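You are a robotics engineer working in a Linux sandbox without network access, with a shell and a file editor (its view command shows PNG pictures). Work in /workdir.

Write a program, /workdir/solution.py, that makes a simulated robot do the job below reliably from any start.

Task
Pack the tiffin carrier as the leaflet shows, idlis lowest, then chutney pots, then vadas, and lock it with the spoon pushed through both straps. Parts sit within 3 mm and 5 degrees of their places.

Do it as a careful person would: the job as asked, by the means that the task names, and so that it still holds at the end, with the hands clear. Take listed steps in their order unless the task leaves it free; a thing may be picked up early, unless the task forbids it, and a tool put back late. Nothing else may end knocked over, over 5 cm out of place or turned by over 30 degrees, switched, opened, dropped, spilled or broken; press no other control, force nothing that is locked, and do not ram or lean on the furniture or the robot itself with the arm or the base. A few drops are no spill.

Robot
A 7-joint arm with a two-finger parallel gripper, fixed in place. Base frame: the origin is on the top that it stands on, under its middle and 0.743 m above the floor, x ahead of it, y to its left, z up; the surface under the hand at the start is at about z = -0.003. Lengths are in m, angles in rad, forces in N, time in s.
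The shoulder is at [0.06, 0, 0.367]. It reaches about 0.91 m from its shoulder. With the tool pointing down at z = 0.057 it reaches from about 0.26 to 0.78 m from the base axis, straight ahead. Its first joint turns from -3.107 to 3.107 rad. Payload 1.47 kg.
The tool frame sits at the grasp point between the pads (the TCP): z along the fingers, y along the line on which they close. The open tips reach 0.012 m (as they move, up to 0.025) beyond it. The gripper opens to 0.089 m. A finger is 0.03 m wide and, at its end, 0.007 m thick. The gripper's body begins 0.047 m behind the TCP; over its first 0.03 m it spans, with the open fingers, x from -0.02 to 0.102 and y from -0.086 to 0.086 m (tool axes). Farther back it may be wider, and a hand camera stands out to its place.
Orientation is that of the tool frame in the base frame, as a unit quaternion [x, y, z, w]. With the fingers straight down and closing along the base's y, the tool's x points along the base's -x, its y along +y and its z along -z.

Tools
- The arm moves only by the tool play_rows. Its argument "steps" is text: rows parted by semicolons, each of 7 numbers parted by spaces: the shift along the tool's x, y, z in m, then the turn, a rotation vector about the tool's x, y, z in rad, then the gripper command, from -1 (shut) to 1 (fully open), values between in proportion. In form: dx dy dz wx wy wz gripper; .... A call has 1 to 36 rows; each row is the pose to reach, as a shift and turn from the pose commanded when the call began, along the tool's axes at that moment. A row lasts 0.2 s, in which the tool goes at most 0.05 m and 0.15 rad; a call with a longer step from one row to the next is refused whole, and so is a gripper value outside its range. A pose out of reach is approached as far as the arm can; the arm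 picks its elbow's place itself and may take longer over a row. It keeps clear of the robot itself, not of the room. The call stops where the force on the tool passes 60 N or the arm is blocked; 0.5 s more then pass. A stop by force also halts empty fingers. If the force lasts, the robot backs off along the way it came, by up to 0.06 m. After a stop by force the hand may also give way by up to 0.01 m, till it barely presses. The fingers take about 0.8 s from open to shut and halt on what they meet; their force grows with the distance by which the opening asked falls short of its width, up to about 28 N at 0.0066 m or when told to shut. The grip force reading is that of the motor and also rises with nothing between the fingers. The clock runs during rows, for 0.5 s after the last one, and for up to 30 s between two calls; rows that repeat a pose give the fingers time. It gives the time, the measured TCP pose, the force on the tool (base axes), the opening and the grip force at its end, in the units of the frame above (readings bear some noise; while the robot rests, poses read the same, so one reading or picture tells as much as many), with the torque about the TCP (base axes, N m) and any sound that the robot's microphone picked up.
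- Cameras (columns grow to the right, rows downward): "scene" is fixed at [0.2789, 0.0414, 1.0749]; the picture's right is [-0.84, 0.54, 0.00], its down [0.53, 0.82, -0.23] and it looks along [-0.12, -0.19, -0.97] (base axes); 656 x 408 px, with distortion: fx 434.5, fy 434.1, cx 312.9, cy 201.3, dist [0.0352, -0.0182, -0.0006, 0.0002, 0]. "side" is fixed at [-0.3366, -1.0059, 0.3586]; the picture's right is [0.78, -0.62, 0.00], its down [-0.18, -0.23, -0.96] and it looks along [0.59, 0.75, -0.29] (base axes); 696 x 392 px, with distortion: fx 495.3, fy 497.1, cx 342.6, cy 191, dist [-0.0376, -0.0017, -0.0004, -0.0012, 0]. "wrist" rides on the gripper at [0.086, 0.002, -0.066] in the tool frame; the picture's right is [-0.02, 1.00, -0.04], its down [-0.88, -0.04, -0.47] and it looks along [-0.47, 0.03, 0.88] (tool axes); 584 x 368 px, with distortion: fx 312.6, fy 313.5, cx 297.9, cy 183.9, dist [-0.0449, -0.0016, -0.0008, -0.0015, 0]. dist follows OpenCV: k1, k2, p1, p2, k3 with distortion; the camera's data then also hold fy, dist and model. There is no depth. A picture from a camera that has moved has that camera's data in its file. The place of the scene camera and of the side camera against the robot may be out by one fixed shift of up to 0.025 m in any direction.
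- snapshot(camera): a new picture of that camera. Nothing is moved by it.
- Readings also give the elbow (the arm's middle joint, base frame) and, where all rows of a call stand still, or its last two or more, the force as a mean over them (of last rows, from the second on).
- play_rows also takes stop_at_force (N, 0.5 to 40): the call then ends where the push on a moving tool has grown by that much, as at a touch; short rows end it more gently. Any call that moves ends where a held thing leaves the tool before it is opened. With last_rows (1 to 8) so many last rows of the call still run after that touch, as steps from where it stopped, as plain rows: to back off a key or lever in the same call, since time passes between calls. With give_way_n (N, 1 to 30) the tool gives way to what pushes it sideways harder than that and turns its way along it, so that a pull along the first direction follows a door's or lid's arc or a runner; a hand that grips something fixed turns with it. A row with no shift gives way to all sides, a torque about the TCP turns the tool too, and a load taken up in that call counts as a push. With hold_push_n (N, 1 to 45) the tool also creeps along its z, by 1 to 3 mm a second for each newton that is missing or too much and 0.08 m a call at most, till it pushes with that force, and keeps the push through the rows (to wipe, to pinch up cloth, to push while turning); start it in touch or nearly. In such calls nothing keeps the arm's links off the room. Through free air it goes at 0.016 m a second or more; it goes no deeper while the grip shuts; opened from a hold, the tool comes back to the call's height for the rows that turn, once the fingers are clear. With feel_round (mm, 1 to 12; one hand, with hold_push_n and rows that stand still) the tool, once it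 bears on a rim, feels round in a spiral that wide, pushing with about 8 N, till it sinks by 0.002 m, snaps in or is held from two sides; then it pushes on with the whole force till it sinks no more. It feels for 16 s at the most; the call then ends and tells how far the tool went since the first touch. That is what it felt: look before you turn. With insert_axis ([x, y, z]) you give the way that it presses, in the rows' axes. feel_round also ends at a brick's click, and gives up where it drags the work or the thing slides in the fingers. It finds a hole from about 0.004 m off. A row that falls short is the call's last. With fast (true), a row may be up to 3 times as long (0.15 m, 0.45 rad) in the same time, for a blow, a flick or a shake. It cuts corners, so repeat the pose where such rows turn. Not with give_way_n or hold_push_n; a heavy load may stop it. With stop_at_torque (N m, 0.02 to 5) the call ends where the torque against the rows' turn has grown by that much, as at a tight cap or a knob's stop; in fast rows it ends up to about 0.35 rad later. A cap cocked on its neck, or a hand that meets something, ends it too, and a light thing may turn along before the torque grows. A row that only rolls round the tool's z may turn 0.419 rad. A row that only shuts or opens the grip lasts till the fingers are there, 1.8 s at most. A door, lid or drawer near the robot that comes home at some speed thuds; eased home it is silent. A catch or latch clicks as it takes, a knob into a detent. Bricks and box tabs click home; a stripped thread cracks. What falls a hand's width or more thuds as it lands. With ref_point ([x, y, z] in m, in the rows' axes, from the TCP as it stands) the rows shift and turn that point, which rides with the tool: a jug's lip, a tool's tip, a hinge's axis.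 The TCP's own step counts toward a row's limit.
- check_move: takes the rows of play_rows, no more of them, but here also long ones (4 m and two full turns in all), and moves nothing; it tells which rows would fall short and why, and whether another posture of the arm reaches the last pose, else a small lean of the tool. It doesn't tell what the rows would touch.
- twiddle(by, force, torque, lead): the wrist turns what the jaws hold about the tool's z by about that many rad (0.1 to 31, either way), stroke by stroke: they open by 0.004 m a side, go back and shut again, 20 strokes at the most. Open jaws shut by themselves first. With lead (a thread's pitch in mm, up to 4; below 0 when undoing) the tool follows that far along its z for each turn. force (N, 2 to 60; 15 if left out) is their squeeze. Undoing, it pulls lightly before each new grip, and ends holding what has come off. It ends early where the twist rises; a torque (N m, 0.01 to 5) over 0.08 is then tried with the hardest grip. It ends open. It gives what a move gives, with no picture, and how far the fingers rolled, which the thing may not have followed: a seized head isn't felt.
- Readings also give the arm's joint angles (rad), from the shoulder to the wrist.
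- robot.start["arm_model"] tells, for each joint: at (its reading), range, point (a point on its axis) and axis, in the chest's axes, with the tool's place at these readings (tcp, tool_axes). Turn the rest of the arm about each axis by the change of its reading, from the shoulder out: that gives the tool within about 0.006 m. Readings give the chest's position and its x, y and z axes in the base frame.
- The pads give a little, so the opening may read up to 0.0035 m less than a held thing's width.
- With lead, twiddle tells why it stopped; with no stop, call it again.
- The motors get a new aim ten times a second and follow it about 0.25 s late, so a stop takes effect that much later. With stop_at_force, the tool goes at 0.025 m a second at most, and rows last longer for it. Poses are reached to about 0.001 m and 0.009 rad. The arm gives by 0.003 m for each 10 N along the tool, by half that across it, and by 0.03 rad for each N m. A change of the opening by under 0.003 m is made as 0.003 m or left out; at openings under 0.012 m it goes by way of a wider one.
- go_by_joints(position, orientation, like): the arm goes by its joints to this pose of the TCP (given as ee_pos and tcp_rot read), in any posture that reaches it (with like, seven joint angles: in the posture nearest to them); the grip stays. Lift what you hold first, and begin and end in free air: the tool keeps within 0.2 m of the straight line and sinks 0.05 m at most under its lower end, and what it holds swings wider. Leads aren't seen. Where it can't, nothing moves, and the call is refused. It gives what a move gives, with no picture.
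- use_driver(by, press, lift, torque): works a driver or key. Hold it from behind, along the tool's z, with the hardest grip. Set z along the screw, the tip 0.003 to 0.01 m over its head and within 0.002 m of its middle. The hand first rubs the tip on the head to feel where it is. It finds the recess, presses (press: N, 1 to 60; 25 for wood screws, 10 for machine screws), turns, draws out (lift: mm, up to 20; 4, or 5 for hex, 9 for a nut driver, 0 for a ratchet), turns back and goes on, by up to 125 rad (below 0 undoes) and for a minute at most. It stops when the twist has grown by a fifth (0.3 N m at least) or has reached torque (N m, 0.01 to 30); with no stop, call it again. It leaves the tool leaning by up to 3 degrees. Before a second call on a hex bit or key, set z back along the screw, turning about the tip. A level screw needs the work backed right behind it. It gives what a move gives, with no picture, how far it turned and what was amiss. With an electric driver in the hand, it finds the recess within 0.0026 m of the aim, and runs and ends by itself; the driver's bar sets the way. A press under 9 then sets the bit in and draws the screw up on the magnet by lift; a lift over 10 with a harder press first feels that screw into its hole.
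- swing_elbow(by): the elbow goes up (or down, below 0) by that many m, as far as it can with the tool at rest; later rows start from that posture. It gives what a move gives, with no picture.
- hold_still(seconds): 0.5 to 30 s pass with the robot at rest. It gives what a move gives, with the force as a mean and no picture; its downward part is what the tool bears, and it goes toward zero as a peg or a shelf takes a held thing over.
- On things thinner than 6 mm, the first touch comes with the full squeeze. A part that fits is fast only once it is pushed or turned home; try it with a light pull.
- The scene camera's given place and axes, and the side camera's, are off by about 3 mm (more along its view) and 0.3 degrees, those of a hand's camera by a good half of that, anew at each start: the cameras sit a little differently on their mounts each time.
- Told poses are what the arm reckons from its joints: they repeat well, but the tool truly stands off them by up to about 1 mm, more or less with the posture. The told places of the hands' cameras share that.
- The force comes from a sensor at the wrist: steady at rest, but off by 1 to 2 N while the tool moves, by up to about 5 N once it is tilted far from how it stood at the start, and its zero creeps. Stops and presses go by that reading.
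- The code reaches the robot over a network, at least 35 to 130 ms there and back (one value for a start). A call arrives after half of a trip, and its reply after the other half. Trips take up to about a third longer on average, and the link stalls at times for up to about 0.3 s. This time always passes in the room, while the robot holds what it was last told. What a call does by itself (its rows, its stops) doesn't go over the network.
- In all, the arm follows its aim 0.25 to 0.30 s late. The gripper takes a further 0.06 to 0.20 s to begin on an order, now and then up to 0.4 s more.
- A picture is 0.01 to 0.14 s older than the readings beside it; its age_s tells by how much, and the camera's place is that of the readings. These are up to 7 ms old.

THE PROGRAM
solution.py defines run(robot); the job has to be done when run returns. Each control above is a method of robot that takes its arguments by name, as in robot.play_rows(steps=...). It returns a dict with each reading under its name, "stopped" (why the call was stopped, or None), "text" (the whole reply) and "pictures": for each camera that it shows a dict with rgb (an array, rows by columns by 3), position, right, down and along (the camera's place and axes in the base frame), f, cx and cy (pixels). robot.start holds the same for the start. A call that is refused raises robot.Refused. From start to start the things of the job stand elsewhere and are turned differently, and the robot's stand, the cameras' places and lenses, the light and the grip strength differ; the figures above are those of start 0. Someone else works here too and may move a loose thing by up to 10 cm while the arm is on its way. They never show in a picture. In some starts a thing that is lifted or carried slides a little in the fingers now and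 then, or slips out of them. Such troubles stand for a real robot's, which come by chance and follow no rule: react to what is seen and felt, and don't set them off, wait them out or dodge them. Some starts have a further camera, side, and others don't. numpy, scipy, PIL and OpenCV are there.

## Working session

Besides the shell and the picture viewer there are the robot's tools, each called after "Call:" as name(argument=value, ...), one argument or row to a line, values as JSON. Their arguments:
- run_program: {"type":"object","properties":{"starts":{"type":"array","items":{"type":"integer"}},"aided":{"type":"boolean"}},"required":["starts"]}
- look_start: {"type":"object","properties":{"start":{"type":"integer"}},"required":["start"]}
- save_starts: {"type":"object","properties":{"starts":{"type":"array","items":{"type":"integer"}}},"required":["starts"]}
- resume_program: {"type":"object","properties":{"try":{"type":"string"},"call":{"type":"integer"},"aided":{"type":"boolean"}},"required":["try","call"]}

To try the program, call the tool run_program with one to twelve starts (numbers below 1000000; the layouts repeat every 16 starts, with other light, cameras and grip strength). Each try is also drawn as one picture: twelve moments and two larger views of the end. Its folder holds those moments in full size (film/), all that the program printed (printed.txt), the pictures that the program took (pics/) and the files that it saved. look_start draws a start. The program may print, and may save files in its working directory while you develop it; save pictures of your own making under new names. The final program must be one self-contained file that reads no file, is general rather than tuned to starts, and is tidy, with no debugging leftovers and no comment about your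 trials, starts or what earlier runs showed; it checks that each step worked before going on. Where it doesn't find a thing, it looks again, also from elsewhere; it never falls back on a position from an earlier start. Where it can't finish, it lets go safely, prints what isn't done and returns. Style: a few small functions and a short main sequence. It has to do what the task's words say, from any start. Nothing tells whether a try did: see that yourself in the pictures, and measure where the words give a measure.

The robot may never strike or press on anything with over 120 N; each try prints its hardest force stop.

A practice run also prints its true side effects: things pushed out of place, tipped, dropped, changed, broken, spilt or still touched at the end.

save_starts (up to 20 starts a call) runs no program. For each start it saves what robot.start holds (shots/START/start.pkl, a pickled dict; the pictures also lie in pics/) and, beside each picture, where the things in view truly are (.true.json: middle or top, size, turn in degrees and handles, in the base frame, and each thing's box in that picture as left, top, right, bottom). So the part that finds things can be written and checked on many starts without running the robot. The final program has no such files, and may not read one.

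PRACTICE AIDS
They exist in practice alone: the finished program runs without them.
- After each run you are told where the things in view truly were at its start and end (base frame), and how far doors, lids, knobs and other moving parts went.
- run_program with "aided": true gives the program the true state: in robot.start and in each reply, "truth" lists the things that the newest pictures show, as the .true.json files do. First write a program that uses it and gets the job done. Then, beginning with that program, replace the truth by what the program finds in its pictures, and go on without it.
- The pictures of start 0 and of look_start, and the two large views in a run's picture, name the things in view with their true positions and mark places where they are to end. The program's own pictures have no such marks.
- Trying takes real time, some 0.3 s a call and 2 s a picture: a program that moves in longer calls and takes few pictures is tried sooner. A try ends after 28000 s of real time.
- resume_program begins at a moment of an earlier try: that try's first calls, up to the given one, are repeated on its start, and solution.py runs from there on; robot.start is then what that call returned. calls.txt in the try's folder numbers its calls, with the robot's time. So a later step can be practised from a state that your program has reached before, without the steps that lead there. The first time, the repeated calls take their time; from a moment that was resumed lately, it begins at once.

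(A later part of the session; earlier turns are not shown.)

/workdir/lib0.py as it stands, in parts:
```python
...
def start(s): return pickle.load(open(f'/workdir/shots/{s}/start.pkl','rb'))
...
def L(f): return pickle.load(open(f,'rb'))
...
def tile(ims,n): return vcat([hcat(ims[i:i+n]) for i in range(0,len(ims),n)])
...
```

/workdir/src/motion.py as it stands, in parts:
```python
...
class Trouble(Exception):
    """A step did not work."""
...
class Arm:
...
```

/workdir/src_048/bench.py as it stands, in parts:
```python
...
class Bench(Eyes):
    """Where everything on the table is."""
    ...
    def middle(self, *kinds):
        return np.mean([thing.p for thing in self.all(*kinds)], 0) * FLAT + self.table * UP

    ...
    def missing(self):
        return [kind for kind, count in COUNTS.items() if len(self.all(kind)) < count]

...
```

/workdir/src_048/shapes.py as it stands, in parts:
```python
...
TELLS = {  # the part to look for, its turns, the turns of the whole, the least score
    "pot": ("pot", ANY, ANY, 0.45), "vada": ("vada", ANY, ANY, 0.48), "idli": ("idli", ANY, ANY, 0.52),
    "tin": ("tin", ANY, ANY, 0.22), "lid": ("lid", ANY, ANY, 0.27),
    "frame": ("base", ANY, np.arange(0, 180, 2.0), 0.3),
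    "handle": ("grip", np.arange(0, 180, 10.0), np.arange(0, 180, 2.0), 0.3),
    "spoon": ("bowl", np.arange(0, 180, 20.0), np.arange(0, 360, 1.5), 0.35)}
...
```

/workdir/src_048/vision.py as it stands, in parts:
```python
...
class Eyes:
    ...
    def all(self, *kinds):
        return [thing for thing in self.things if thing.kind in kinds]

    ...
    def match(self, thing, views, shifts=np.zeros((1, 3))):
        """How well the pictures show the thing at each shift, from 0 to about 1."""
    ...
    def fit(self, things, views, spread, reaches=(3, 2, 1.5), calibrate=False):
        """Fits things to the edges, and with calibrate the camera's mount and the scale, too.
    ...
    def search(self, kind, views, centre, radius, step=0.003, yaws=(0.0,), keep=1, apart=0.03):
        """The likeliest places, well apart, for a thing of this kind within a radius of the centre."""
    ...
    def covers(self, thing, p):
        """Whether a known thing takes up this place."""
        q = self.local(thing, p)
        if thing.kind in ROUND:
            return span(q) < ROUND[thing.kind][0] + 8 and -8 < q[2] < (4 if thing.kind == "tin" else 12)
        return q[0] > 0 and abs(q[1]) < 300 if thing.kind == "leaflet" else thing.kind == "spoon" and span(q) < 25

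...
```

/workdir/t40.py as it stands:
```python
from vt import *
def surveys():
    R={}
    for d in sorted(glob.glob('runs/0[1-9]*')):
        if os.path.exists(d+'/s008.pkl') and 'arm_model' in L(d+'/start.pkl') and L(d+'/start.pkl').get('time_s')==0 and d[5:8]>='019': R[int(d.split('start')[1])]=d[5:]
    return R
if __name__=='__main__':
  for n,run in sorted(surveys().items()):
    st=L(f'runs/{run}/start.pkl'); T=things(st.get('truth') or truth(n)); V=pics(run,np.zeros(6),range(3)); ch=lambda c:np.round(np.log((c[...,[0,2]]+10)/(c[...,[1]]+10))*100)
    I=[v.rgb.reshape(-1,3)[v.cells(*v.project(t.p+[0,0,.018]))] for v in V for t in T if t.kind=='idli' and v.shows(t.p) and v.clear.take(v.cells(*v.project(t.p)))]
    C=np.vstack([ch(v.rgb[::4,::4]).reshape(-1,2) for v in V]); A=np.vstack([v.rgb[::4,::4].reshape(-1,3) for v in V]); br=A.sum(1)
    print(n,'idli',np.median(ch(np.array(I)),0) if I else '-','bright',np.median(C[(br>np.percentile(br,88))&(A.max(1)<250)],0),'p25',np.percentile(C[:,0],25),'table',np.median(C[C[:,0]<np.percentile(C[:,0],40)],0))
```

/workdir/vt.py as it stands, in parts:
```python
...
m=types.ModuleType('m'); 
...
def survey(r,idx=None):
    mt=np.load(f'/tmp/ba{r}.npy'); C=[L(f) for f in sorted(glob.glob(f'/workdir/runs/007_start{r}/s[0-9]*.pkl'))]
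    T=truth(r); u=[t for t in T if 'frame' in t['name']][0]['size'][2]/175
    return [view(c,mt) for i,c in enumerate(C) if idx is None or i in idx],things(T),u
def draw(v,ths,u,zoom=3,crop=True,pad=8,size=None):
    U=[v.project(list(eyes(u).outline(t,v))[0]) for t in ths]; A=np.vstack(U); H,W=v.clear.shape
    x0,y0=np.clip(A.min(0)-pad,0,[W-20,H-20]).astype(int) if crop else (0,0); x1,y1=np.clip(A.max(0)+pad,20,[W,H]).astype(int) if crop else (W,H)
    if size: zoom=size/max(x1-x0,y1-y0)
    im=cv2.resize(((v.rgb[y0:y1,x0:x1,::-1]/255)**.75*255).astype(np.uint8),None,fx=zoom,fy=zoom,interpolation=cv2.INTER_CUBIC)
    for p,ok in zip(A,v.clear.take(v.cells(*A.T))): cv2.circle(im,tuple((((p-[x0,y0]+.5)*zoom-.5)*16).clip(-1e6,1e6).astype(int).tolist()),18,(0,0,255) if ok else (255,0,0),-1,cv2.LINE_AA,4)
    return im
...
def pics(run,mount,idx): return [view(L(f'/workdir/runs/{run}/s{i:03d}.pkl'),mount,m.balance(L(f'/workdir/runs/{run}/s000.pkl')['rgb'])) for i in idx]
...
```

```bash
cd /workdir && cat src/vision.py
```

```text
def ramp(value, low, high):
    return np.clip((value - low) / (high - low), 0, 1)


def sample(image, pixels):
    pixels = pixels.astype(np.float32)
    return cv2.remap(image, pixels[..., 0], pixels[..., 1], cv2.INTER_LINEAR, borderMode=cv2.BORDER_REPLICATE)


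def balance(rgb):
    """Gains that undo the light's colour cast, from a picture that mostly shows the green table."""
    red, green, _ = cv2.split(cv2.blur(np.float32(rgb) + 10, (5, 5)))
    return np.clip(0.79 / np.percentile(red / green, 22), 0.75, 1.2), 1, 1


class View:
    """A picture without its distortion, with maps of its edges by direction and of its colours."""

    def __init__(self, picture, arm, mount, gains):
        self.lens = np.array([[picture["f"], 0, picture["cx"]],
                              [0, picture.get("fy", picture["f"]), picture["cy"]], [0, 0, 1]])
        height, width = picture["rgb"].shape[:2]
        dist = np.array(picture.get("dist", np.zeros(5)), float)
        maps = cv2.initUndistortRectifyMap(self.lens, dist, None, self.lens, (width, height), cv2.CV_32FC1)
        rgb = cv2.remap(np.asarray(picture["rgb"], np.uint8), *maps, cv2.INTER_CUBIC, borderMode=cv2.BORDER_REPLICATE)
        self.rgb = cv2.GaussianBlur(rgb.astype(np.float32), (0, 0), 0.7)
        self.tone = np.sqrt(self.rgb + 10)
        u, _, v = np.linalg.svd([picture["right"], picture["down"], picture["along"]])
        self.told = np.array(picture["position"]), u @ v
        self.tcp, self.tool = arm.p, arm.axes
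        self.remount(mount)
        self.clear = np.pad(np.ones((height - 6, width - 6), np.uint8), 3)
        self.mask_hand(arm)
        self.maps = (np.concatenate([self.edge_maps(), self.colour_maps(gains)]) * 100).astype(np.int8)

    def remount(self, mount):
        """Corrects the told place and axes by a shift and a turn along the tool's axes."""
        self.p = self.told[0] + self.tool @ mount[:3]
        self.matrix = self.lens @ Rotation.from_rotvec(self.tool @ mount[3:]).apply(self.told[1])

    def project(self, points):
        q = (points - self.p) @ self.matrix.T
        return q[..., :2] / np.maximum(q[..., 2:], MM)

    def mask_hand(self, arm):
        for low, high in list(zip(*hand_boxes(arm.gap, arm.gap)))[:7]:
            corners = np.array(list(itertools.product(*zip(np.maximum(low, [-1, arm.gap / 2, -1]) - MM, high + MM))))
            for mirror in ([1, 1, 1], [1, -1, 1]):
                hull = cv2.convexHull(self.project(arm.p + corners * mirror @ self.tool.T).astype(np.int32))
                cv2.fillConvexPoly(self.clear, hull, 0)

    def edge_maps(self):
        gx, gy = (cv2.Scharr(self.tone, cv2.CV_32F, i, 1 - i, scale=1 / 32) for i in (1, 0))
        a, b = (gx * gx - gy * gy).sum(2), (2 * gx * gy).sum(2)
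        size = np.sqrt(np.hypot(a, b))
        ridge = size / np.hypot(cv2.dilate(size, np.ones((3, 3))), 2.5 * np.median(size) + 0.01)
        normal = np.arctan2(b, a) / 2
        fits = [np.sin(normal - np.float32(k * np.pi / BINS)) ** 2 for k in range(BINS)]
        return [ridge ** 2 * ((fit * fit) ** 2 - 0.27) / 0.73 for fit in fits]

    def colour_maps(self, gains):
        r, g, b = cv2.split((self.rgb + 10) * np.float32(gains))
        top, warm = np.maximum(np.maximum(r, g), b), (r - g) / (r + g)
        vivid = 1 - np.minimum(np.minimum(r, g), b) / top
        light = top / np.median(top)
        pale = ramp(vivid, 0.5, 0.35) * ramp(warm, -0.09, -0.04) * ramp(light, 0.5, 1.2)
        return [ramp(warm, 0.22, 0.36),
                ramp(warm, 0.08, 0.15) * ramp(warm, 0.48, 0.33) * ramp((g - b) / r, 0.03, 0.15),
                pale,
                ramp(light, 0.85, 0.6) * ramp(vivid, 0.4, 0.25),
                ramp(light, 0.55, 0.75),
                ramp(warm, -0.03, -0.07),
                ramp(r / cv2.dilate(r, np.ones((15, 15))), 0.85, 0.6) * ramp(warm, -0.15, 0),
                ramp(cv2.erode(r, np.ones((25, 25))) / r, 0.9, 0.7) * pale]

    def cells(self, x, y):
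        """Flat indices of pixels; those outside fall on the masked border."""
        height, width = self.clear.shape
        return np.clip(y + 0.5, 0, height - 1).astype(np.int32) * width + np.clip(x + 0.5, 0, width - 1).astype(np.int32)

    def shows(self, p, margin=0.0):
        x, y, z = self.matrix @ (p - self.p)
        height, width = self.clear.shape
        pad = 1.5 * margin * self.lens[0, 0]
        return z > 0.02 and -pad < x < width * z + pad and -pad < y < height * z + pad

    def misfit(self, points, way, reach):
        """For outline points: how many pixels off the nearest edge lies, pixels per metre of shift, and a weight."""
        normal, pixels = way[:, ::-1] * [-1, 1], self.project(points)
        steps = np.arange(-reach - 1, reach + 1.01, 0.25)
        across = pixels[:, None] + steps[:, None] * normal[:, None]
        profile = sum(sample(self.tone, across + k * way[:, None]) for k in (-1.5, 0, 1.5)) / 3
        slope = cv2.GaussianBlur(np.linalg.norm(profile[:, 4:] - profile[:, :-4], axis=2), (5, 1), 1.2)
        before, mid, after, steps = slope[:, 1:-3], slope[:, 2:-2], slope[:, 3:-1], steps[4:-4]
        peaks = mid * (mid >= before) * (mid > after)
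        best = np.argmax(np.sqrt(peaks) * np.exp(-0.7 * (steps / reach) ** 2), 1)
        strength = peaks[np.arange(len(best)), best]
        rates = np.stack([((self.project(points + d) - pixels) * normal).sum(1) for d in np.eye(3) * 1e-5], 1) / 1e-5
        return steps[best], rates, ramp(strength, 0.08, 0.4) * self.clear.take(self.cells(*pixels.T))


def robust_step(jacobian, errors, weights, offset, spread):
    """The change that best explains pixel errors, for unknowns that are offset from a guess of known spread."""
    step = np.zeros(len(spread))
    for width in (2.0, 1.0, 0.7, 0.5):
        weighted = jacobian.T * weights / (1 + ((errors - jacobian @ step) / width) ** 2)
        step = np.linalg.solve(weighted @ jacobian + np.diag(spread ** -2.0), weighted @ errors - offset / spread ** 2)
    return step


def square(half, step=MM, heights=(0,)):
    ticks = np.arange(-round(half / step), round(half / step) + 1) * step
    return np.array(list(itertools.product(ticks, ticks, heights)))


class Eyes:
    """Finds things by laying their shapes over the hand camera's pictures."""

    def __init__(self, arm):
        self.arm, self.scale, self.mount, self.gains, self.things = arm, MM, np.zeros(6), None, []

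    def all(self, *kinds):
        return [thing for thing in self.things if thing.kind in kinds]

    def look(self):
        self.arm.rest()
        picture = self.arm.robot.snapshot(camera="wrist")["pictures"]["wrist"]
        self.gains = self.gains or balance(picture["rgb"])
        return View(picture, self.arm, self.mount, self.gains)

    def look_round(self, p):
        """Three pictures from high above a point."""
        views = []
        for side, back, lean in ((80, 0.06, 0), (180, 0.0, 20), (280, 0.06, 0)):
            yaw = self.arm.bearing(p) + side
            with contextlib.suppress(Trouble):
                self.arm.travel(self.arm.gate(Pose(p - back * unit(yaw), yaw, lean)))
                views.append(self.look())
        return views

    def place(self, thing, points):
        return thing.p + np.asarray(points) * (MM if thing.kind in ("leaflet", "fingers") else self.scale) @ thing.axes.T

    def local(self, thing, points):
        return (points - thing.p) @ thing.axes / self.scale

    def hidden(self, points, thing, view):
        """Which of a thing's points lie behind other round things or behind the handle."""
        hidden = np.zeros(len(points), bool)
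        for other in self.all("handle", *ROUND):
            if other is thing or span(other.p - thing.p) > 0.25:
                continue
            q, eye = self.local(other, points), self.local(other, view.p)
            radius, height = ROUND.get(other.kind, (0, 42))
            for z in (6, height / 2, height):
                crossing = q + (eye - q) * (z - q[:, 2:]) / (eye[2] - q[:, 2:])
                if other.kind == "handle":
                    behind = np.all(abs(crossing[:, :2]) < (50, 9), 1)
                else:
                    behind = (span(crossing) < radius) != ((span(q) < radius) & (q[:, 2] > 3))
                hidden |= behind & (q[:, 2] < z)
        return hidden

    def outline(self, thing, view):
        """The points of a thing's edges that face the camera, and their directions in the picture."""
        if thing.parts:
            return map(np.vstack, zip(*[self.outline(part, view) for part in thing.parts if part.kind not in FOOD]))
        edges = SHAPES[thing.kind].edges
        points, along, up = self.place(thing, edges[:, :3]), edges[:, 3:6] @ thing.axes.T, thing.axes[:, 2]
        out = np.cross(along, up)
        facing, above = ((view.p - points) * out).sum(1), (view.p - points) @ up
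        a, b = edges[:, 6:8].T * self.scale
        graze = np.arctan2(-b * facing, a * above)
        points = points + (a * np.cos(graze))[:, None] * out + (b * np.sin(graze))[:, None] * up
        shown = (edges[:, 8] == BOTH) | (edges[:, 8] * facing > 0.08 * above)
        if thing in self.things:
            shown &= ~self.hidden(points, thing, view)
        points, along = points[shown], along[shown]
        way = view.project(points + along * MM / 10) - view.project(points)
        return points, way / (span(way)[:, None] + 1e-12)

    def match(self, thing, views, shifts=np.zeros((1, 3))):
        """How well the pictures show the thing at each shift, from 0 to about 1."""
        edges, patches, _ = SHAPES[thing.kind]
        found, seen = np.zeros((2, len(shifts)))
        for view in views:
            points, way = self.outline(thing, view)
            layers = np.r_[np.round(heading(way) / 180 * BINS) % BINS, patches[:, 3]].astype(np.int32)
            points = np.vstack([points, self.place(thing, patches[:, :3])])
            x, y, z = map(np.add.outer, np.float32(view.matrix @ shifts.T), np.float32(view.matrix @ (points - view.p).T))
            z = np.maximum(z, 1e-6)
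            cells = view.cells(x / z, y / z)
            clear = view.clear.take(cells) | (thing.kind == "fingers")
            found += (view.maps.take(cells + layers * view.clear.size) * clear).sum(1) / 100
            seen += clear.sum(1)
        return found / (seen + 0.15 * (len(edges) + len(patches)))

    def fit(self, things, views, spread, reaches=(3, 2, 1.5), calibrate=False):
        """Fits things to the edges, and with calibrate the camera's mount and the scale, too.

        The spread tells how far they may shift (mm, level and up) and turn (degrees, tilt and yaw)."""
        own = np.repeat(np.r_[np.multiply(spread[:2], MM), np.radians(spread[2:])], [2, 1, 2, 1])
        spread = np.r_[np.repeat([0.3 * MM, 0.02 * MM, 0.004, 0.05], [2, 1, 3, 1]) * calibrate, np.tile(own, len(things))] + 1e-8
        offset = np.zeros(len(spread))
        for reach in reaches:
            rows = [np.zeros((0, len(spread) + 2))]
            for (k, thing), view in itertools.product(enumerate(things), views):
                points, way = self.outline(thing, view)
                if view.clear.take(view.cells(*view.project(points).T)).any():
                    errors, rates, weights = view.misfit(points, way, reach)
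                    rows.append(np.c_[-rates @ view.tool, np.cross(rates, points - view.p) @ view.tool,
                                      ((points - thing.p) * rates).sum(1),
                                      np.kron(np.eye(len(things))[k], np.c_[rates, np.cross(points - thing.p, rates)]),
                                      errors, weights])
            rows = np.vstack(rows)
            step = robust_step(rows[:, :-2], rows[:, -2], rows[:, -1], offset, spread)
            offset += step
            for thing, own in zip(things, step[7:].reshape(-1, 6)):
                thing.put(thing.p + own[:3], Rotation.from_rotvec(own[3:]).as_matrix() @ thing.axes)
            if calibrate:
                self.mount, self.scale = self.mount + step[:6], self.scale * (1 + step[6])
                for view in views:
                    view.remount(self.mount)
        for thing in things:
            thing.score = self.match(thing, views)[0]

    def fit_crease(self, thing, view):
        """Centres a pale thing on pale ground by the crease in which its shading ends."""
        (points, way), shifts, tone = self.outline(thing, view), square(0.007, 0.3 * MM), view.tone.sum(2)
        pixels, normal = view.project(points + shifts[:, None]), way[:, ::-1] * [-1, 1]
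        bends = np.diff([sample(tone, pixels + k * normal) for k in (-2.25, -0.75, 0.75, 2.25)], 2, axis=0)
        sharpness = np.hypot(np.maximum(bends.mean(0), 0), 0.7 * (bends[1] - bends[0]))
        thing.p = thing.p + shifts[np.sqrt(sharpness).sum(1).argmax()]
        log('crease', thing, true_of(thing))  #DBG

    def search(self, kind, views, centre, radius, step=0.003, yaws=(0.0,), keep=1, apart=0.03):
        """The likeliest places, well apart, for a thing of this kind within a radius of the centre."""
        shifts, found = square(min(radius, 15 * step), step), []
        for tile in centre + square(radius, 31 * step):
            showing = [view for view in views if view.shows(tile, 25 * step)]
            for yaw in yaws if showing and span(tile - centre) < radius + 15 * step else ():
                scores = self.match(Thing(kind, tile, yaw), showing, shifts)
                for _ in range(min(keep, 3)):
                    best = scores.argmax()
                    found.append(Thing(kind, tile + shifts[best], yaw, scores[best]))
                    scores = scores * (span(shifts - shifts[best]) > apart)
        return best_apart(found, keep, apart)

    def covers(self, thing, p):
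        """Whether a known thing takes up this place."""
        q = self.local(thing, p)
        if thing.kind in ROUND:
            return span(q) < ROUND[thing.kind][0] + 8 and -8 < q[2] < (4 if thing.kind == "tin" else 12)
        return q[0] > 0 and abs(q[1]) < 300 if thing.kind == "leaflet" else thing.kind == "spoon" and span(q) < 25

    def find(self, kind, views, centre, radius, count=1):
        """Up to so many things of a kind that are not yet known: first by a telling part, then by the whole shape."""
        part, coarse, fine, least = TELLS[kind]
        found = []
        for guess in self.search(part, views, centre, radius, yaws=coarse, keep=count + 24):
            if not any(self.covers(other, guess.p) for other in self.things):
                found += self.search(kind, views, guess.p, 0.004, 0.002, fine)
                self.fit(found[-1:], views, (5, 3, 0, 5))
        return best_apart([thing for thing in found if thing.score > least], count, 0.03)

    def find_mount(self, views):
        """Measures where the camera sits by the outline of the open fingers."""
        shifts = np.array(list(itertools.product(np.arange(-7, 7.1, 0.5) * MM, repeat=3)))
        scores, fingers = 0, Thing("fingers", UP)
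        for view in views:
            fingers.p, fingers.axes = view.tcp, view.tool
            scores = scores + self.match(fingers, [view], shifts @ view.tool.T)
        self.mount[:3] -= shifts[np.argsort(scores)[-8:]].mean(0)
        for view in views:
            view.remount(self.mount)

    def find_tray(self, views, centre):
        """The four rims of the tray round a point."""
        trays, steps = [], np.arange(0.04, 0.26, 0.001)[:, None]
        for yaws in np.arange(90)[:, None] + [0.0, 90, 180, 270]:
            scores = [self.match(Thing("rim", centre, yaw), views, steps * unit(yaw)) for yaw in yaws]
            trays.append([Thing("rim", centre + steps[s.argmax()] * unit(yaw), yaw, s.max()) for s, yaw in zip(scores, yaws)])
        return max(trays, key=lambda rims: sum(rim.score for rim in rims))


def best_apart(things, keep, apart):
    kept = []
    for thing in sorted(things, key=lambda t: -t.score):
        if len(kept) < keep and all(span(thing.p - other.p) > apart for other in kept):
            kept.append(thing)
    return kept
```

```bash
cd /workdir && grep -E "^PUSH|PROBE" runs/049_start102/log.txt | tr -s ' ' | tr '\n' ';' | sed 's/PUSH //g'; echo; grep -E "^PUSH|PROBE" runs/049_start105/log.txt | tail -22| tr -s ' ' | tr '\n' ';' | sed 's/PUSH //g'; echo; awk '/PLAN spoon/{f=1} f' runs/049_start102/log.txt | grep -E "track frame|LOST frame" | head -5;  awk '/PLAN spoon/{f=1} f' runs/049_start105/log.txt | grep -E "track frame|LOST frame|track spoon" | tail -7
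```

```text
158 [-0. -0. -0.] [ 0.02 -0. 0. ];156 [ 0.1 -0.1 -0.1] [ 0.02 0. -0.01];154 [ 0.1 -0.2 -0.1] [0.01 0. 0. ];152 [ 0. -0.1 -0.1] [0.01 0.01 0. ];150 [ 0. -0.1 -0.1] [ 0.01 -0. 0.01];148 [ 0. -0. -0.1] [-0. -0. -0.01];146 [-0. 0. -0.1] [ 0.01 -0. -0.01];144 [-0. -0. -0.1] [ 0.01 0.01 -0.02];138 [ 0.1 -0.1 -0.1] [ 0.01 0.02 -0. ];132 [ 0.1 -0.1 -0.2] [ 0.02 0.01 -0.01];126 [ 0.3 0.2 -0.2] [ 0.05 -0.05 -0.02];120 [ 0. -0.1 -0.2] [-0.02 -0. 0.02];114 [-0. 0. -0.2] [ 0.03 -0.01 -0.02];108 [ 0.3 0. -0.6] [ 0.02 -0.09 0. ];102 [ 0.8 -0.2 -0.3] [ 0. -0.12 0.01];96 [ 0. 0.2 -0.1] [ 0.03 -0. -0.02];90 [ 0.3 -0.1 -0.5] [ 0.02 -0.1 -0. ];84 [ 0.3 -0.2 -0.6] [ 0.03 -0.11 -0. ];78 [0.8 0. 0. ] [ 0.03 -0.1 -0.01];72 [ 0.6 0.1 -0. ] [ 0.03 -0.07 -0.05];66 [ 0.8 -0.2 -0.1] [ 0.02 -0.09 0.01];60 [ 0.3 -0.1 -0. ] [ 0.01 -0.04 -0. ];54 [ 1.1 0.1 -0.3] [ 0.04 -0.21 -0.01];PROBE;54 [ 0.9 -0.1 0.3] [ 0.01 -0.04 -0. ];48 [ 4.3 -0.3 0.9] [-0.03 -0.41 0.04];PROBE;48 [ 4. -0.8 0.9] [-0.06 -0.41 0.1 ];PROBE;48 [ 3. -0.3 -0.4] [-0.04 -0.49 0.06];PROBE;48 [-0.1 -0.1 -0.4] [ 0.01 -0.06 -0. ];42 [0.6 0.1 0.8] [ 0.06 0.08 -0.04];36 [ 0.5 -0.1 0.5] [-0.03 0.06 0.02];30 [-0.1 -0.1 -0.1] [ 0.03 0.02 -0. ];28 [ 0.1 -0.1 -0.7] [ 0.02 -0.07 0.01];26 [ 0.2 0.1 -0.2] [ 0.02 -0.01 -0.01];24 [0.4 0.1 0.1] [ 0.04 0.02 -0.01];22 [-0.1 0.1 0.3] [ 0.03 0.08 -0. ];20 [ 0.3 -0.5 0.8] [-0.05 0.05 0.07];18 [ 0.1 0. -0.3] [-0.01 -0.06 0.01];16 [ 0.3 0.1 -0.4] [ 0.02 -0.05 -0.01];14 [ 0.4 0.1 -0.1] [ 0.03 -0.04 -0.01];12 [0.1 0.1 0.3] [ 0.01 0.06 -0. ];10 [0.3 0.1 0.6] [ 0.02 0.05 -0. ];8 [0.6 0.2 1.8] [ 0.04 0.13 -0. ];6 [ 0.1 -0.3 -0.5] [-0.02 -0.07 0.03];4 [-0. 0. -0.7] [ 0.02 -0.05 -0. ];2 [ 0.2 -0. 0.1] [ 0.03 0.01 -0. ];0 [ 0.2 -0.1 -0.1] [ 0.01 -0.01 -0. ];
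66 [-0.3 -0.5 0.2] [ 0.01 -0.01 0.01];60 [-0.3 -0.6 0.1] [-0. -0.01 0. ];54 [-0. -0.4 0. ] [-0.01 -0.01 -0. ];48 [ 0.2 -0.9 0. ] [ 0.01 -0.01 0.01];42 [-0.1 -0.7 0. ] [ 0. -0.01 0. ];36 [ 0.2 -0.8 0.1] [ 0. -0. 0.01];30 [ 0.3 -0.4 0.3] [-0. -0. -0.];28 [ 0.5 -0.2 0.1] [ 0.09 0.01 -0.01];26 [ 0.1 -0.7 0. ] [ 0.01 -0.01 0.01];24 [-0.1 -0.5 0.1] [ 0. -0.01 -0. ];22 [0.2 0.1 0.1] [ 0.06 -0.05 -0.06];20 [0.4 0.1 0.1] [ 0.1 -0.05 -0.08];18 [ 0.5 0.4 -0.1] [ 0.15 -0.04 -0.13];16 [ 0.6 -0.1 0.4] [ 0.08 -0.04 -0.06];14 [ 0.5 -1.4 0.3] [-0.14 -0.04 0.02];12 [-0.4 0. 1.1] [0.01 0.04 0. ];10 [ 0.1 -0.5 0.5] [ 0. -0. 0.];8 [ 0.1 -0.6 0.1] [-0. -0.02 0. ];6 [ 0.3 -0.3 -0.3] [ 0. -0.01 0. ];4 [ 0.5 -0.6 -0.2] [ 0. -0.01 0. ];2 [ 0.1 -0.5 -0. ] [ 0.01 -0.01 0.01];0 [ 0.1 -0.7 0.2] [-0. -0.01 0. ];
track frame[ 301.  -344.1   -4.7] y-177.8 t0.0 s0.25 by [ 0.8  0.9 -0. ] ERR [1.  2.9 1.3] tilt0 dyaw0.2 was0.15 +16
LOST frame[ 301.  -344.    -4.7] y-175.6 t0.0 s0.03 by [ 0.1  0.2 -0. ] ERR [-70.   -1.    1.3] tilt0 dyaw3.4 was0.01 +16
LOST frame[ 370.3 -341.5   -4.7] y-179.0 t0.0 s0.17 by [ 0.3 -0.4 -0. ] ERR [-0.7  1.5  1.3] tilt0 dyaw0.0 was0.17 +16
track frame[ 370.4 -341.8   -4.7] y-178.5 t0.0 s0.30 by [ 0.4 -0.7 -0. ] ERR [-0.6  1.2  1.3] tilt0 dyaw0.5 was0.24 +16
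track frame[ 370.6 -341.8   -4.7] y-178.6 t0.0 s0.33 by [ 0.2  0.  -0. ] ERR [-0.4  1.2  1.3] tilt0 dyaw0.4 was0.32 +16
track spoon[353.6  82.9   0.9] y86.7 t3.0 s0.41 by [-0.1  0.4  0. ] no truth was0.25 +0
track spoon[352.8  85.1   0.9] y87.5 t3.0 s0.44 by [-0.6  2.2  0. ] no truth was0.23 +0
track spoon[ 276.4 -292.6  208. ] y134.9 t2.8 s0.38 by [-0.6  0.3 -1.5] no truth was0.29 +0
track frame[ 346.2 -362.8   -1.5] y134.2 t0.0 s0.29 by [0.6 0.1 0. ] ERR [ 1.2  2.2 -1.5] tilt0 dyaw2.2 was0.25 +16
track spoon[ 276.8 -291.7  209.6] y135.0 t2.7 s0.28 by [-1.2  1.7  0.2] no truth was0.21 +0
track frame[ 346.9 -363.5   -1.5] y135.6 t0.0 s0.36 by [ 0.7 -0.7 -0. ] ERR [ 0.9  1.5 -1.5] tilt0 dyaw1.6 was0.24 +16
track spoon[ 279.5 -297.4  134.1] y134.7 t0.0 s0.42 by [ 0.3 -2.7  0. ] no truth was0.10 +0
```

```bash
cd /workdir && grep -B2 -E "^PUSH (138|132|126|120|114|108|102|96|90|84|78|72|66|60|54|48) " runs/049_start102/log.txt | grep play | sed -E 's/ t[0-9]+ / /; s/ y-?1.*F/ F/; s/ q .*//' ; echo; grep -h "stop_at=1.6" runs/04[5-8]*/log.txt | grep -c "as much"; grep -h "stop_at=1.6" runs/04[5-8]*/log.txt | wc -l; for f in runs/04[5-8]*/log.txt; do awk -v f=$f '/stop_at=1.6.*as much/{n++} /^PUSH/{if(n&&$3<1)printf "%s:%s x%d  ", substr(f,6,12),$2,n; n=0}' $f; done
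```

```text
   #1249 play 4 [  68.9 -351.7  161.3] F [-0.3, -0.6, 0.0] M [0.07, 0.0, 0.0] g31.7/28.0
   #1251 play 3 [  74.8 -353.1  162. ] F [-0.5, -0.6, -0.3] M [0.06, 0.0, -0.02] g31.7/27.6
   #1253 play 3 [  80.1 -351.9  161.2] F [-1.0, -0.6, -0.4] M [0.04, 0.05, -0.04] g31.7/27.8
   #1255 play 3 [  85.8 -352.4  160.9] F [-0.6, -0.4, -0.5] M [0.07, 0.05, 0.0] g31.7/28.0
   #1257 play 3 [  91.  -351.3  160.5] F [-0.3, -0.7, -0.5] M [0.06, 0.08, -0.04] g31.7/27.9
   #1259 play 4 [  98.  -351.8  160.7] F [-0.8, -0.6, -0.7] M [0.05, 0.07, -0.04] g31.7/27.5
   #1261 play 3 [ 102.9 -351.9  159.6] F [-1.3, -0.1, -0.6] M [0.03, 0.04, 0.02] g31.7/28.1
   #1263 play 3 [ 108.3 -350.6  158.2] F [-0.6, -0.9, -0.3] M [0.08, 0.03, -0.04] g31.7/28.1
   #1265 play 4 [ 114.6 -351.4  158.2] F [-1.0, -0.4, -0.5] M [0.04, 0.09, 0.0] g31.7/28.3
   #1267 play 3 [ 119.7 -350.   157.4] F [-0.8, -0.5, -0.7] M [0.04, 0.12, -0.02] g31.7/27.7
   #1269 play 4 [ 125.8 -351.1  155.9] F [-1.1, -0.4, 0.1] M [0.04, 0.03, 0.0] g31.7/27.8
   #1271 play 3 [ 131.1 -349.7  154.7] F [-1.1, -0.6, -0.2] M [0.05, 0.06, -0.03] g31.7/27.8
   #1273 play 4 [ 137.3 -351.5  153.7] F [-1.8, -0.4, -0.2] M [0.06, 0.02, 0.03] g31.7/28.3
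   #1275 play 3 [ 142.4 -351.5  152.1] F [-0.5, -0.5, -0.5] M [0.06, 0.01, -0.01] g31.7/27.6
   #1277 play 4 [ 148.3 -351.1  152.8] F [-1.7, -0.7, -0.4] M [0.06, 0.1, -0.02] g31.7/28.2
   #1280 play 3 [ 148.3 -351.4  152.2] F [-1.4, -0.8, 0.1] M [0.09, -0.01, -0.01] g31.7/28.3
   #1282 play 4 [ 152.7 -350.7  153.2] F [-4.3, -0.4, 0.9] M [0.06, -0.13, 0.03] g31.7/28.0
   #1285 play 3 [ 153.7 -350.5  152.4] F [-4.4, 0.1, 1.0] M [0.06, -0.16, 0.1] g31.7/28.0
   #1288 play 3 [ 152.6 -351.7  152.4] F [-3.1, -0.4, -0.7] M [0.07, 0.1, 0.05] g31.7/27.7
   #1291 play 3 [ 154.9 -350.8  152.6] F [-0.2, -0.2, -0.4] M [0.03, 0.05, 0.01] g31.7/27.8

50
216
046_start33/:110 x1  046_start34/:26 x1  046_start34/:0 x1  046_start41/:26 x1  048_start101:110 x1  048_start105:0 x2  048_start107:110 x1  048_start107:110 x1  048_start111:110 x1  048_start111:32 x1  048_start111:26 x1  048_start111:80 x1  048_start111:0 x1  
```

```bash
cd /workdir && grep -A12 "DROOP 19.5" runs/048_start101/log.txt | sed -E 's/ t[0-9]+ / /; s/ q \[[^]]*\]//' | cut -c1-250; echo; grep -h "as much" runs/04[5-9]*/log.txt | sed -E 's/.*play ([0-9]+) .*in row ([0-9]+).*/\1 \2/' | awk '$1<=3{print}' | sort | uniq -c;  grep -h "as much" runs/04[5-9]*/log.txt | sed -E 's/.*play ([0-9]+) .*in row ([0-9]+).*/\1 \2/' | awk '{print $1-$2}' | sort -n| uniq -c | head -5; grep -h "as much" runs/04[5-9]*/log.txt | grep -v "in row" | head -3
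```

```text
DROOP 19.5
   #1530 play 3 [497.3 133.8 215.6] y26.9 l7.4 r0.0 F [0.6, -0.5, 0.0] M [0.06, 0.11, 0.0] g9.6/27.7 
   #1531 play 4 [511.3 139.7 216.6] y26.9 l7.2 r-0.0 F [0.3, -0.6, -0.3] M [0.09, 0.05, -0.01] g9.6/27.2 
   #1532 play 5 stop_at=3 [511.3 140.  192.6] y26.9 l7.9 r-0.1 F [0.3, -0.6, -0.4] M [0.1, 0.05, -0.01] g9.6/28.2 
   #1533 hold  [511.5 140.1 193. ] y26.9 l7.8 r-0.1 F [0.35, -0.59, -0.35] M [0.09, 0.05, -0.01] g9.6/27.4 
   #1534 play 27 stop_at=1.6 [464.4 116.8 192.9] y26.5 l7.9 r0.1 F [0.9, -0.4, -0.5] M [0.1, 0.03, 0.01] g9.6/27.5 stopped in row 27: the force on the tool changed by as much as was asked; the commanded pose now lies on the row's line, as far along a
   #1535 play 1 stop_at=1.6 [463.7 118.5 192.9] y26.5 l7.9 r0.1 F [1.8, -0.2, -0.3] M [0.1, -0.03, 0.06] g9.6/28.1 
   #1536 hold  [463.6 118.5 193. ] y26.6 l7.8 r0.1 F [2.54, 0.29, -0.18] M [0.09, -0.02, 0.07] g9.6/27.5 
PUSH 110 0.0 [ 0.   -0.14  0.17]
   #1537 play 17 stop_at=1.6 [463.2 118.2 193.4] y26.5 l7.9 r0.1 F [1.8, -0.5, -0.3] M [0.13, 0.03, 0.04] g9.6/28.1 stopped in row 3: the force on the tool changed by as much as was asked; the commanded pose now lies on the row's line, as far along a
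   #1538 play 17 stop_at=1.6 [463.4 117.9 192.4] y26.5 l7.9 r0.1 F [1.3, -0.4, -0.6] M [0.09, 0.03, 0.05] g9.6/27.9 stopped in row 3: the force on the tool changed by as much as was asked; the commanded pose now lies on the row's line, as far along a
   #1539 hold  [463.5 117.9 192.6] y26.5 l7.9 r0.1 F [1.07, -0.43, -0.6] M [0.08, 0.04, 0.03] g9.6/27.9 
PUSH 80 33.1 [ 0.   -0.16 -0.25]

      2 2 2
      7 3 2
     86 0
     32 1
     28 2
     45 3
      9 4
```

```bash
cd /workdir && ./rs 049 | grep -E "^(111|106|101|107)"; grep -E "(RESULT|AGAIN) pot|NUDGE|track pot|track frame" runs/049_start111/log.txt | awk '/track frame/{f=$0; next} /track pot/{p=$0;next} /pot/{print f; print p; print}' | tail -18 | tr -s ' ' | cut -c1-150; cat fin
```

```text
101: t1.7/2.0 > t1.5/1.4 > t1.3/1.0 i0.5/1.4 i0.9/2.8 i1.2/2.0 i0.5/0.8 t2.3/2.2 > t2.1/2.2 > t2.6/1.4 > t2.4/2.2 > t2.1/1.4 p2.2/2.9 > p1.4/1.9 p0.5/1.9 ~ p1.3/2.0 t1.0/1.3 v0.4/0.9 v0.7/0.9 v1.6/1.1 l1.0/1.1 h0.9/0.4 s2.5 > s1.6
106: t1.0/1.3 i0.9/1.1 i3.1/3.0 > i1.1/1.9 i0.4/0.7 > i0.4/0.9 ~ t1.8/1.4 > t0.3/1.0 p1.5/1.5 p0.5/1.0 p0.8/1.9 ~ t0.9/1.0 > > > v0.5/0.7 v0.9/1.0 v0.4/0.9 l0.7/1.1 ~ h0.6/1.4 s1.9
107: t1.3/2.0 i2.0/3.1 > i1.0/0.9 i3.1/2.2 > i0.8/1.3 i1.5/0.9 i3.2/3.3 > i0.9/0.1 t2.0/1.4 > t2.5/2.3 > t1.3/1.4 p1.8/0.9 > p1.5/0.7 p1.6/1.5 p0.4/0.3 t1.9/2.3 > t1.4/2.1 > t1.2/1.1 v1.5/1.5 v0.7/1.1 v0.9/1.2 ~ l2.5/2.3 > l0.6/0.3 h0.7/0.1 s1.9
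111: t0.8/0.7 > > i1.0/0.7 i1.3/1.7 i0.7/0.8 > i0.8/0.8 i2.6/2.6 > i0.5/0.7 t1.4/1.0 > t0.2/1.4 p0.9/0.7 ~ p1.5/2.0 p0.3/0.7 ~ t1.2/1.4 v0.9/1.0 v0.6/1.3 v0.2/1.1 ~ l2.5/2.3 > l0.5/0.5 h0.7/0.6 s1.8
track frame[ 336.8 -283.7 -10. ] y-82.0 t0.0 s0.44 by [ 0. -0. -0.] ERR [-0.2 -0.7 -1. ] tilt0 dyaw0.0 was0.43 +0
track pot[ 355.3 -305.9 36.6] y3.1 t0.0 s0.79 by [0.1 0.2 0. ] ERR [ 0.3 0.1 -0.4] tilt0 was0.78 +0
RESULT pot seen [0.7 0.7 0. ] 0.9 TRUE [ 0.2 -0.2 -0.6] 0.7 tilt0
track frame[ 336.9 -283.5 -10. ] y-81.9 t0.0 s0.44 by [-0. -0. -0.] ERR [-0.1 -0.5 -1. ] tilt0 dyaw0.1 was0.44 +0
track pot[ 355.4 -305.6 36.6] y3.1 t0.0 s0.79 by [-0.1 -0.1 0. ] ERR [ 0.4 0.4 -0.4] tilt0 was0.79 +0
AGAIN pot seen [0.3 0.5 0. ] 0.6 TRUE [ 0.2 -0.2 -0.6] 0.7 tilt0
track frame[ 336.9 -283.5 -10. ] y-81.9 t0.0 s0.44 by [-0. -0. -0.] ERR [-0.1 -0.5 -1. ] tilt0 dyaw0.1 was0.44 +0
track pot[ 347.9 -258.1 36.6] y137.9 t0.0 s0.78 by [-0.3 -1.1 0. ] ERR [ 0.9 -0.1 -0.4] tilt0 was0.67 +0
RESULT pot seen [-0.1 -1.5 0. ] 1.5 TRUE [-0.8 -1.8 -0.6] 2.0 tilt0
track frame[ 337.1 -283.7 -10. ] y-82.0 t0.0 s0.44 by [ 0. 0. -0.] ERR [ 0.1 -0.7 -1. ] tilt0 dyaw0.0 was0.43 +0
track pot[ 355.5 -305.7 36.6] y3.1 t0.0 s0.76 by [-0.1 0.2 0. ] ERR [ 0.5 0.3 -0.4] tilt0 was0.76 +0
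AGAIN pot seen [0.4 0.7 0. ] 0.7 TRUE [ 0.2 -0.2 -0.6] 0.7 tilt0
track frame[ 337.1 -283.7 -10. ] y-82.0 t0.0 s0.44 by [ 0. 0. -0.] ERR [ 0.1 -0.7 -1. ] tilt0 dyaw0.0 was0.43 +0
track pot[ 347.9 -258.3 36.6] y137.8 t0.0 s0.77 by [-0.2 0.1 0. ] ERR [ 0.9 -0.3 -0.4] tilt0 was0.76 +0
AGAIN pot seen [-0.3 -1.4 0. ] 1.5 TRUE [-0.8 -1.8 -0.6] 2.0 tilt0
track frame[ 337.1 -283.7 -10. ] y-82.0 t0.0 s0.44 by [ 0. 0. -0.] ERR [ 0.1 -0.7 -1. ] tilt0 dyaw0.0 was0.43 +0
track pot[ 309.1 -287.6 36.6] y62.9 t0.0 s0.77 by [0.2 0. 0. ] ERR [ 1.1 -0.6 -0.4] tilt0 was0.77 +0
RESULT pot seen [0.3 0.1 0. ] 0.3 TRUE [-0.4 0. -0.6] 0.7 tilt0
#!/usr/bin/env python3
# fin RUN: true errors of all parts at the last aided picture
import sys,glob,pickle,numpy as np,re
L=(("idli",33,(45,135,225,315)),("pot",31,(30,150,270)),("vada",31,(30,150,270)))
u=lambda a:np.array([np.cos(np.radians(a)),np.sin(np.radians(a)),0])
for d in sorted(glob.glob(f'/workdir/runs/{sys.argv[1]}*'),key=lambda s:int(s.split('start')[1])):
    T=None
    for f in sorted(glob.glob(d+'/s[0-9]*.pkl'))[::-1]:
        T=pickle.load(open(f,'rb'))['truth']
        if T and any('frame' in q['name'] for q in T): break
    if not T: continue
    F=[q for q in T if 'frame' in q['name']][0]; s=F['size'][2]/175; o=np.array([*F['centre'][:2],F['foot_top_z'][0]]); best=None
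    for y in (F['yaw'],F['yaw']+180):
        P=[]
        for i,(k,r,A) in enumerate(L): P+=[('tin',np.array([0,0,4+40*i]))]+[(k,r*u(a+y)+[0,0,10+40*i]) for a in A]
        P+=[('lid',np.array([0,0,124])),('handle',np.array([0,0,152]))]; R=[]
        for k,p in P:
            c=[(np.linalg.norm(np.array(q['centre'])-[0,0,q['size'][2]/2]-o-p*s)*1000,q['tilt']) for q in T if q['name'].endswith(k)]
            R.append((k[0],*min(c,default=(99,0))))
        if not best or sum(r[1] for r in R)<sum(r[1] for r in best): best=R
    print(d.split('start')[1]+':',*['%s%.1f%s'%(k,e,'t%d'%t if t>1 else '') if e<60 else k+'-' for k,e,t in best])
```

```bash
cd /workdir && cat t41.py; cat vt.py | head -50; grep -c snap runs/049_start108/log.txt; ls runs/049_start108/pics | head -30 | tr '\n' ' '
```

```text
# survey replay on all starts (does not overwrite bench.pkl)
from t40 import *
for n,run in sorted(surveys().items())[int(sys.argv[1])::2]:
    st=L(f'/workdir/runs/{run}/start.pkl'); b=m.Bench(m.Arm(types.SimpleNamespace(start=st))); b.arm.grip=lambda o:None; k=[0]
    def lr(p):
        if k[0]>=9: raise m.Trouble()
        k[0]+=3; return pics(run,b.mount,range(k[0]-3,k[0]))
    b.look_round=lr
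    try: b.survey()
    except m.Trouble: print(n,'MISSING',b.missing()); continue
    l=b.all('leaflet')[0]; TT=things(st.get('truth') or truth(n))
    e=max(min(m.span(t.p-q.p) for q in TT if q.kind==t.kind) for t in b.all(*m.ROUND,'frame','handle'))*1000
    print(n,'g%.2f e%.1f'%(m.balance(L(f'runs/{run}/s000.pkl')['rgb'])[0],e),*['%s%.0f'%(k[0],100*min(t.score for t in b.all(k))) for k in m.COUNTS],'L%.0f y%.0f'%(100*l.score,m.wrap(l.yaw-b.arm.bearing(b.frame.p))),'(%.0f %.0f)'%tuple(((b.frame.p-l.p)@l.axes*1000)[:2]),'rim%.0f'%(100*min(r.score for r in b.trays[0])),flush=True)
import sys,types,time,os
from lib0 import *
m=types.ModuleType('m'); 
def load(*parts):
    src=''.join(open(f'/workdir/src/{p}.py').read() for p in parts); open('/tmp/mm.py','w').write(src); exec(compile(src,'/tmp/mm.py','exec'),m.__dict__)
    m.Thing.__repr__=lambda s:'%s%s y%.1f t%.1f s%.2f'%(s.kind,np.round(s.p*1000,1),s.yaw,s.tilt,s.score)
load('motion','shapes','vision','bench'); m.log=m.true_of=lambda *a:None
np.set_printoptions(precision=2,suppress=True,linewidth=170)
def view(c,mount=np.zeros(6),gains=(1,1,1)):
    a=types.SimpleNamespace(p=np.array(c['ee']),axes=Rot.from_quat(c['rot']).as_matrix(),gap=c['gap']); v=m.View(c,a,mount,gains); v.c=c; v.arm=a; return v
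def things(T): return [m.Thing(t['name'].split()[-1],[*t['centre'][:2],t['foot_top_z'][0]],t['yaw']) for t in T]
def survey(r,idx=None):
    mt=np.load(f'/tmp/ba{r}.npy'); C=[L(f) for f in sorted(glob.glob(f'/workdir/runs/007_start{r}/s[0-9]*.pkl'))]
    T=truth(r); u=[t for t in T if 'frame' in t['name']][0]['size'][2]/175
    return [view(c,mt) for i,c in enumerate(C) if idx is None or i in idx],things(T),u
def draw(v,ths,u,zoom=3,crop=True,pad=8,size=None):
    U=[v.project(list(eyes(u).outline(t,v))[0]) for t in ths]; A=np.vstack(U); H,W=v.clear.shape
    x0,y0=np.clip(A.min(0)-pad,0,[W-20,H-20]).astype(int) if crop else (0,0); x1,y1=np.clip(A.max(0)+pad,20,[W,H]).astype(int) if crop else (W,H)
    if size: zoom=size/max(x1-x0,y1-y0)
    im=cv2.resize(((v.rgb[y0:y1,x0:x1,::-1]/255)**.75*255).astype(np.uint8),None,fx=zoom,fy=zoom,interpolation=cv2.INTER_CUBIC)
    for p,ok in zip(A,v.clear.take(v.cells(*A.T))): cv2.circle(im,tuple((((p-[x0,y0]+.5)*zoom-.5)*16).clip(-1e6,1e6).astype(int).tolist()),18,(0,0,255) if ok else (255,0,0),-1,cv2.LINE_AA,4)
    return im
def eyes(u):
    if not np.isscalar(u): return u
    e=m.Eyes(None); e.scale=u; return e
def vortho(v,o,a,b,ur,vr,res,grid=.02,gamma=.8):
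    c=dict(v.c); A=np.linalg.inv(v.lens)@v.matrix; c.update(position=v.p,right=A[0],down=A[1],along=A[2]); return ortho(c,o,a,b,ur,vr,res,grid,gamma)
def bench(run):
    d=L(f'/workdir/runs/{run}/bench.pkl'); st=L(f'/workdir/runs/{run}/start.pkl'); b=m.Bench(m.Arm(types.SimpleNamespace(start=st)))
    def th(q): t=m.Thing('x',m.UP); vars(t).update(q); return t
    b.things=[th(q) for q in d['things']]; b.trays=[[th(q) for q in t] for t in d['trays']]; b.scale,b.mount,b.table=d['scale'],d['mount'],d['table']; return b
def pics(run,mount,idx): return [view(L(f'/workdir/runs/{run}/s{i:03d}.pkl'),mount,m.balance(L(f'/workdir/runs/{run}/s000.pkl')['rgb'])) for i in idx]
def errs(b,T):
    TT=things(T); out=[]
    for k in m.COUNTS:
        E=[min((t.p-q.p for q in TT if q.kind==k),key=np.linalg.norm)*1000 for t in b.all(k) if k!='spoon']
        out.append('%s %.2f'%(k,min([t.score for t in b.all(k)]+[9]))+(' %.1f/%+.1f'%(m.span(np.array(E)).max(),np.mean(E,0)[2]) if E else ''))
    f=[t for t in T if 'frame' in t['name']][0]
    return '; '.join(out)+' | sc%.3f tb%+.1f'%(b.scale/f['size'][2]*175,(b.table-f['foot_top_z'][0])*1000)
import re
def tracks(run):
    "list of (snap index, Thing, step index)"
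    out=[]; k=None; step=-1
    for l in open(f'/workdir/runs/{run}/log.txt'):
        if ' snap ' in l: k=int(l.split()[-1][1:])
        if l.startswith('PLAN'): step+=1
        g=re.match(r'(track|LOST) (\w+)\[([^]]*)\] y(\S+)',l)
        if g: out.append((k,m.Thing(g[2],np.array(g[3].split(),float)/1000,float(g[4])),step))
    return out
18
000_scene.json 000_scene.png 000_side.json 000_side.png 000_wrist.json 000_wrist.png 006_wrist.json 006_wrist.png 011_wrist.json 011_wrist.png 015_wrist.json 015_wrist.png 020_wrist.json 020_wrist.png 025_wrist.json 025_wrist.png 029_wrist.json 029_wrist.png 034_wrist.json 034_wrist.png 038_wrist.json 038_wrist.png 043_wrist.json 043_wrist.png 048_wrist.json 048_wrist.png 053_wrist.json 053_wrist.png 057_wrist.json 057_wrist.png 
```

```bash
cd /workdir && cat > t57.py <<'E'
from vt import *
run=sys.argv[1]
st=L(f'/workdir/runs/{run}/start.pkl'); b=m.Bench(m.Arm(types.SimpleNamespace(start=st))); b.arm.grip=lambda o:None; k=[0]; V=[]
def lr(p):
    if k[0]>=9: raise m.Trouble()
    k[0]+=3; v=pics(run,b.mount,range(k[0]-3,k[0])); V.extend(v); return v
b.look_round=lr
try: b.survey()
except m.Trouble: print('MISSING',b.missing())
print(b.scale,b.table,b.mount*1000,b.all('leaflet','handle'))
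food=b.middle('pot','vada')+.002*m.UP
G=b.search('bowl',V,food,.28,yaws=m.TELLS['spoon'][1],keep=25); F=[]
for g in G:
    f=b.search('spoon',V,g.p,.004,.002,m.TELLS['spoon'][2]); b.fit(f,V,(5,3,0,5)); F.append((f[0].score,g,f[0],any(b.covers(o,g.p) for o in b.things)))
F.sort(key=lambda f:-f[0])
for f in F[:4]: print(f[1:])
s=F[0][2]; print([round(float(b.match(s,[v])[0]),2) for v in V])
cv2.imwrite('/tmp/a.png',tile([draw(v,[s],b,1.2,False) for v in V[2:6]],2))
E
python3 t57.py 049_start108
```

```text
MISSING ['spoon']
0.0009700193319427902 -0.002404179964116121 [-0.73 -2.84  0.56  0.55  1.29 -0.7 ] [leaflet[499.5 278.9  -2.4] y0.0 t0.0 s0.75, handle[256.3 574.7   1.6] y91.2 t0.0 s0.49]
(bowl[294.  678.7  -0.4] y80.0 t0.0 s0.34, spoon[294.6 677.8   0.4] y82.0 t0.0 s0.28, True)
(bowl[210.  678.7  -0.4] y100.0 t0.0 s0.23, spoon[209.4 675.2  -0.1] y85.7 t0.0 s0.28, False)
(bowl[444.  480.7  -0.4] y60.0 t0.0 s0.33, spoon[442.6 477.7   1.4] y-106.0 t0.0 s0.25, True)
(bowl[351.  504.7  -0.4] y80.0 t0.0 s0.37, spoon[350.3 503.7   0.7] y-81.9 t0.0 s0.22, True)
[0.28, 0.27, 0.0, 0.26, 0.25, 0.2, 0.24, 0.0, 0.0]
```

```bash
cd /workdir && sed -i 's/^s=F\[0\]\[2\]/s=[f for f in F if not f[3]][0][2]/; s/^cv2.imwrite.*/cv2.imwrite("\/tmp\/a.png",tile([draw(v,[s],b,size=600,pad=40) for v in V[3:7]],2))/' t57.py && python3 t57.py 049_start108 | tail -1
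```

```text
[0.32, 0.32, 0.0, 0.24, 0.23, 0.0, 0.15, 0.0, 0.0]
```

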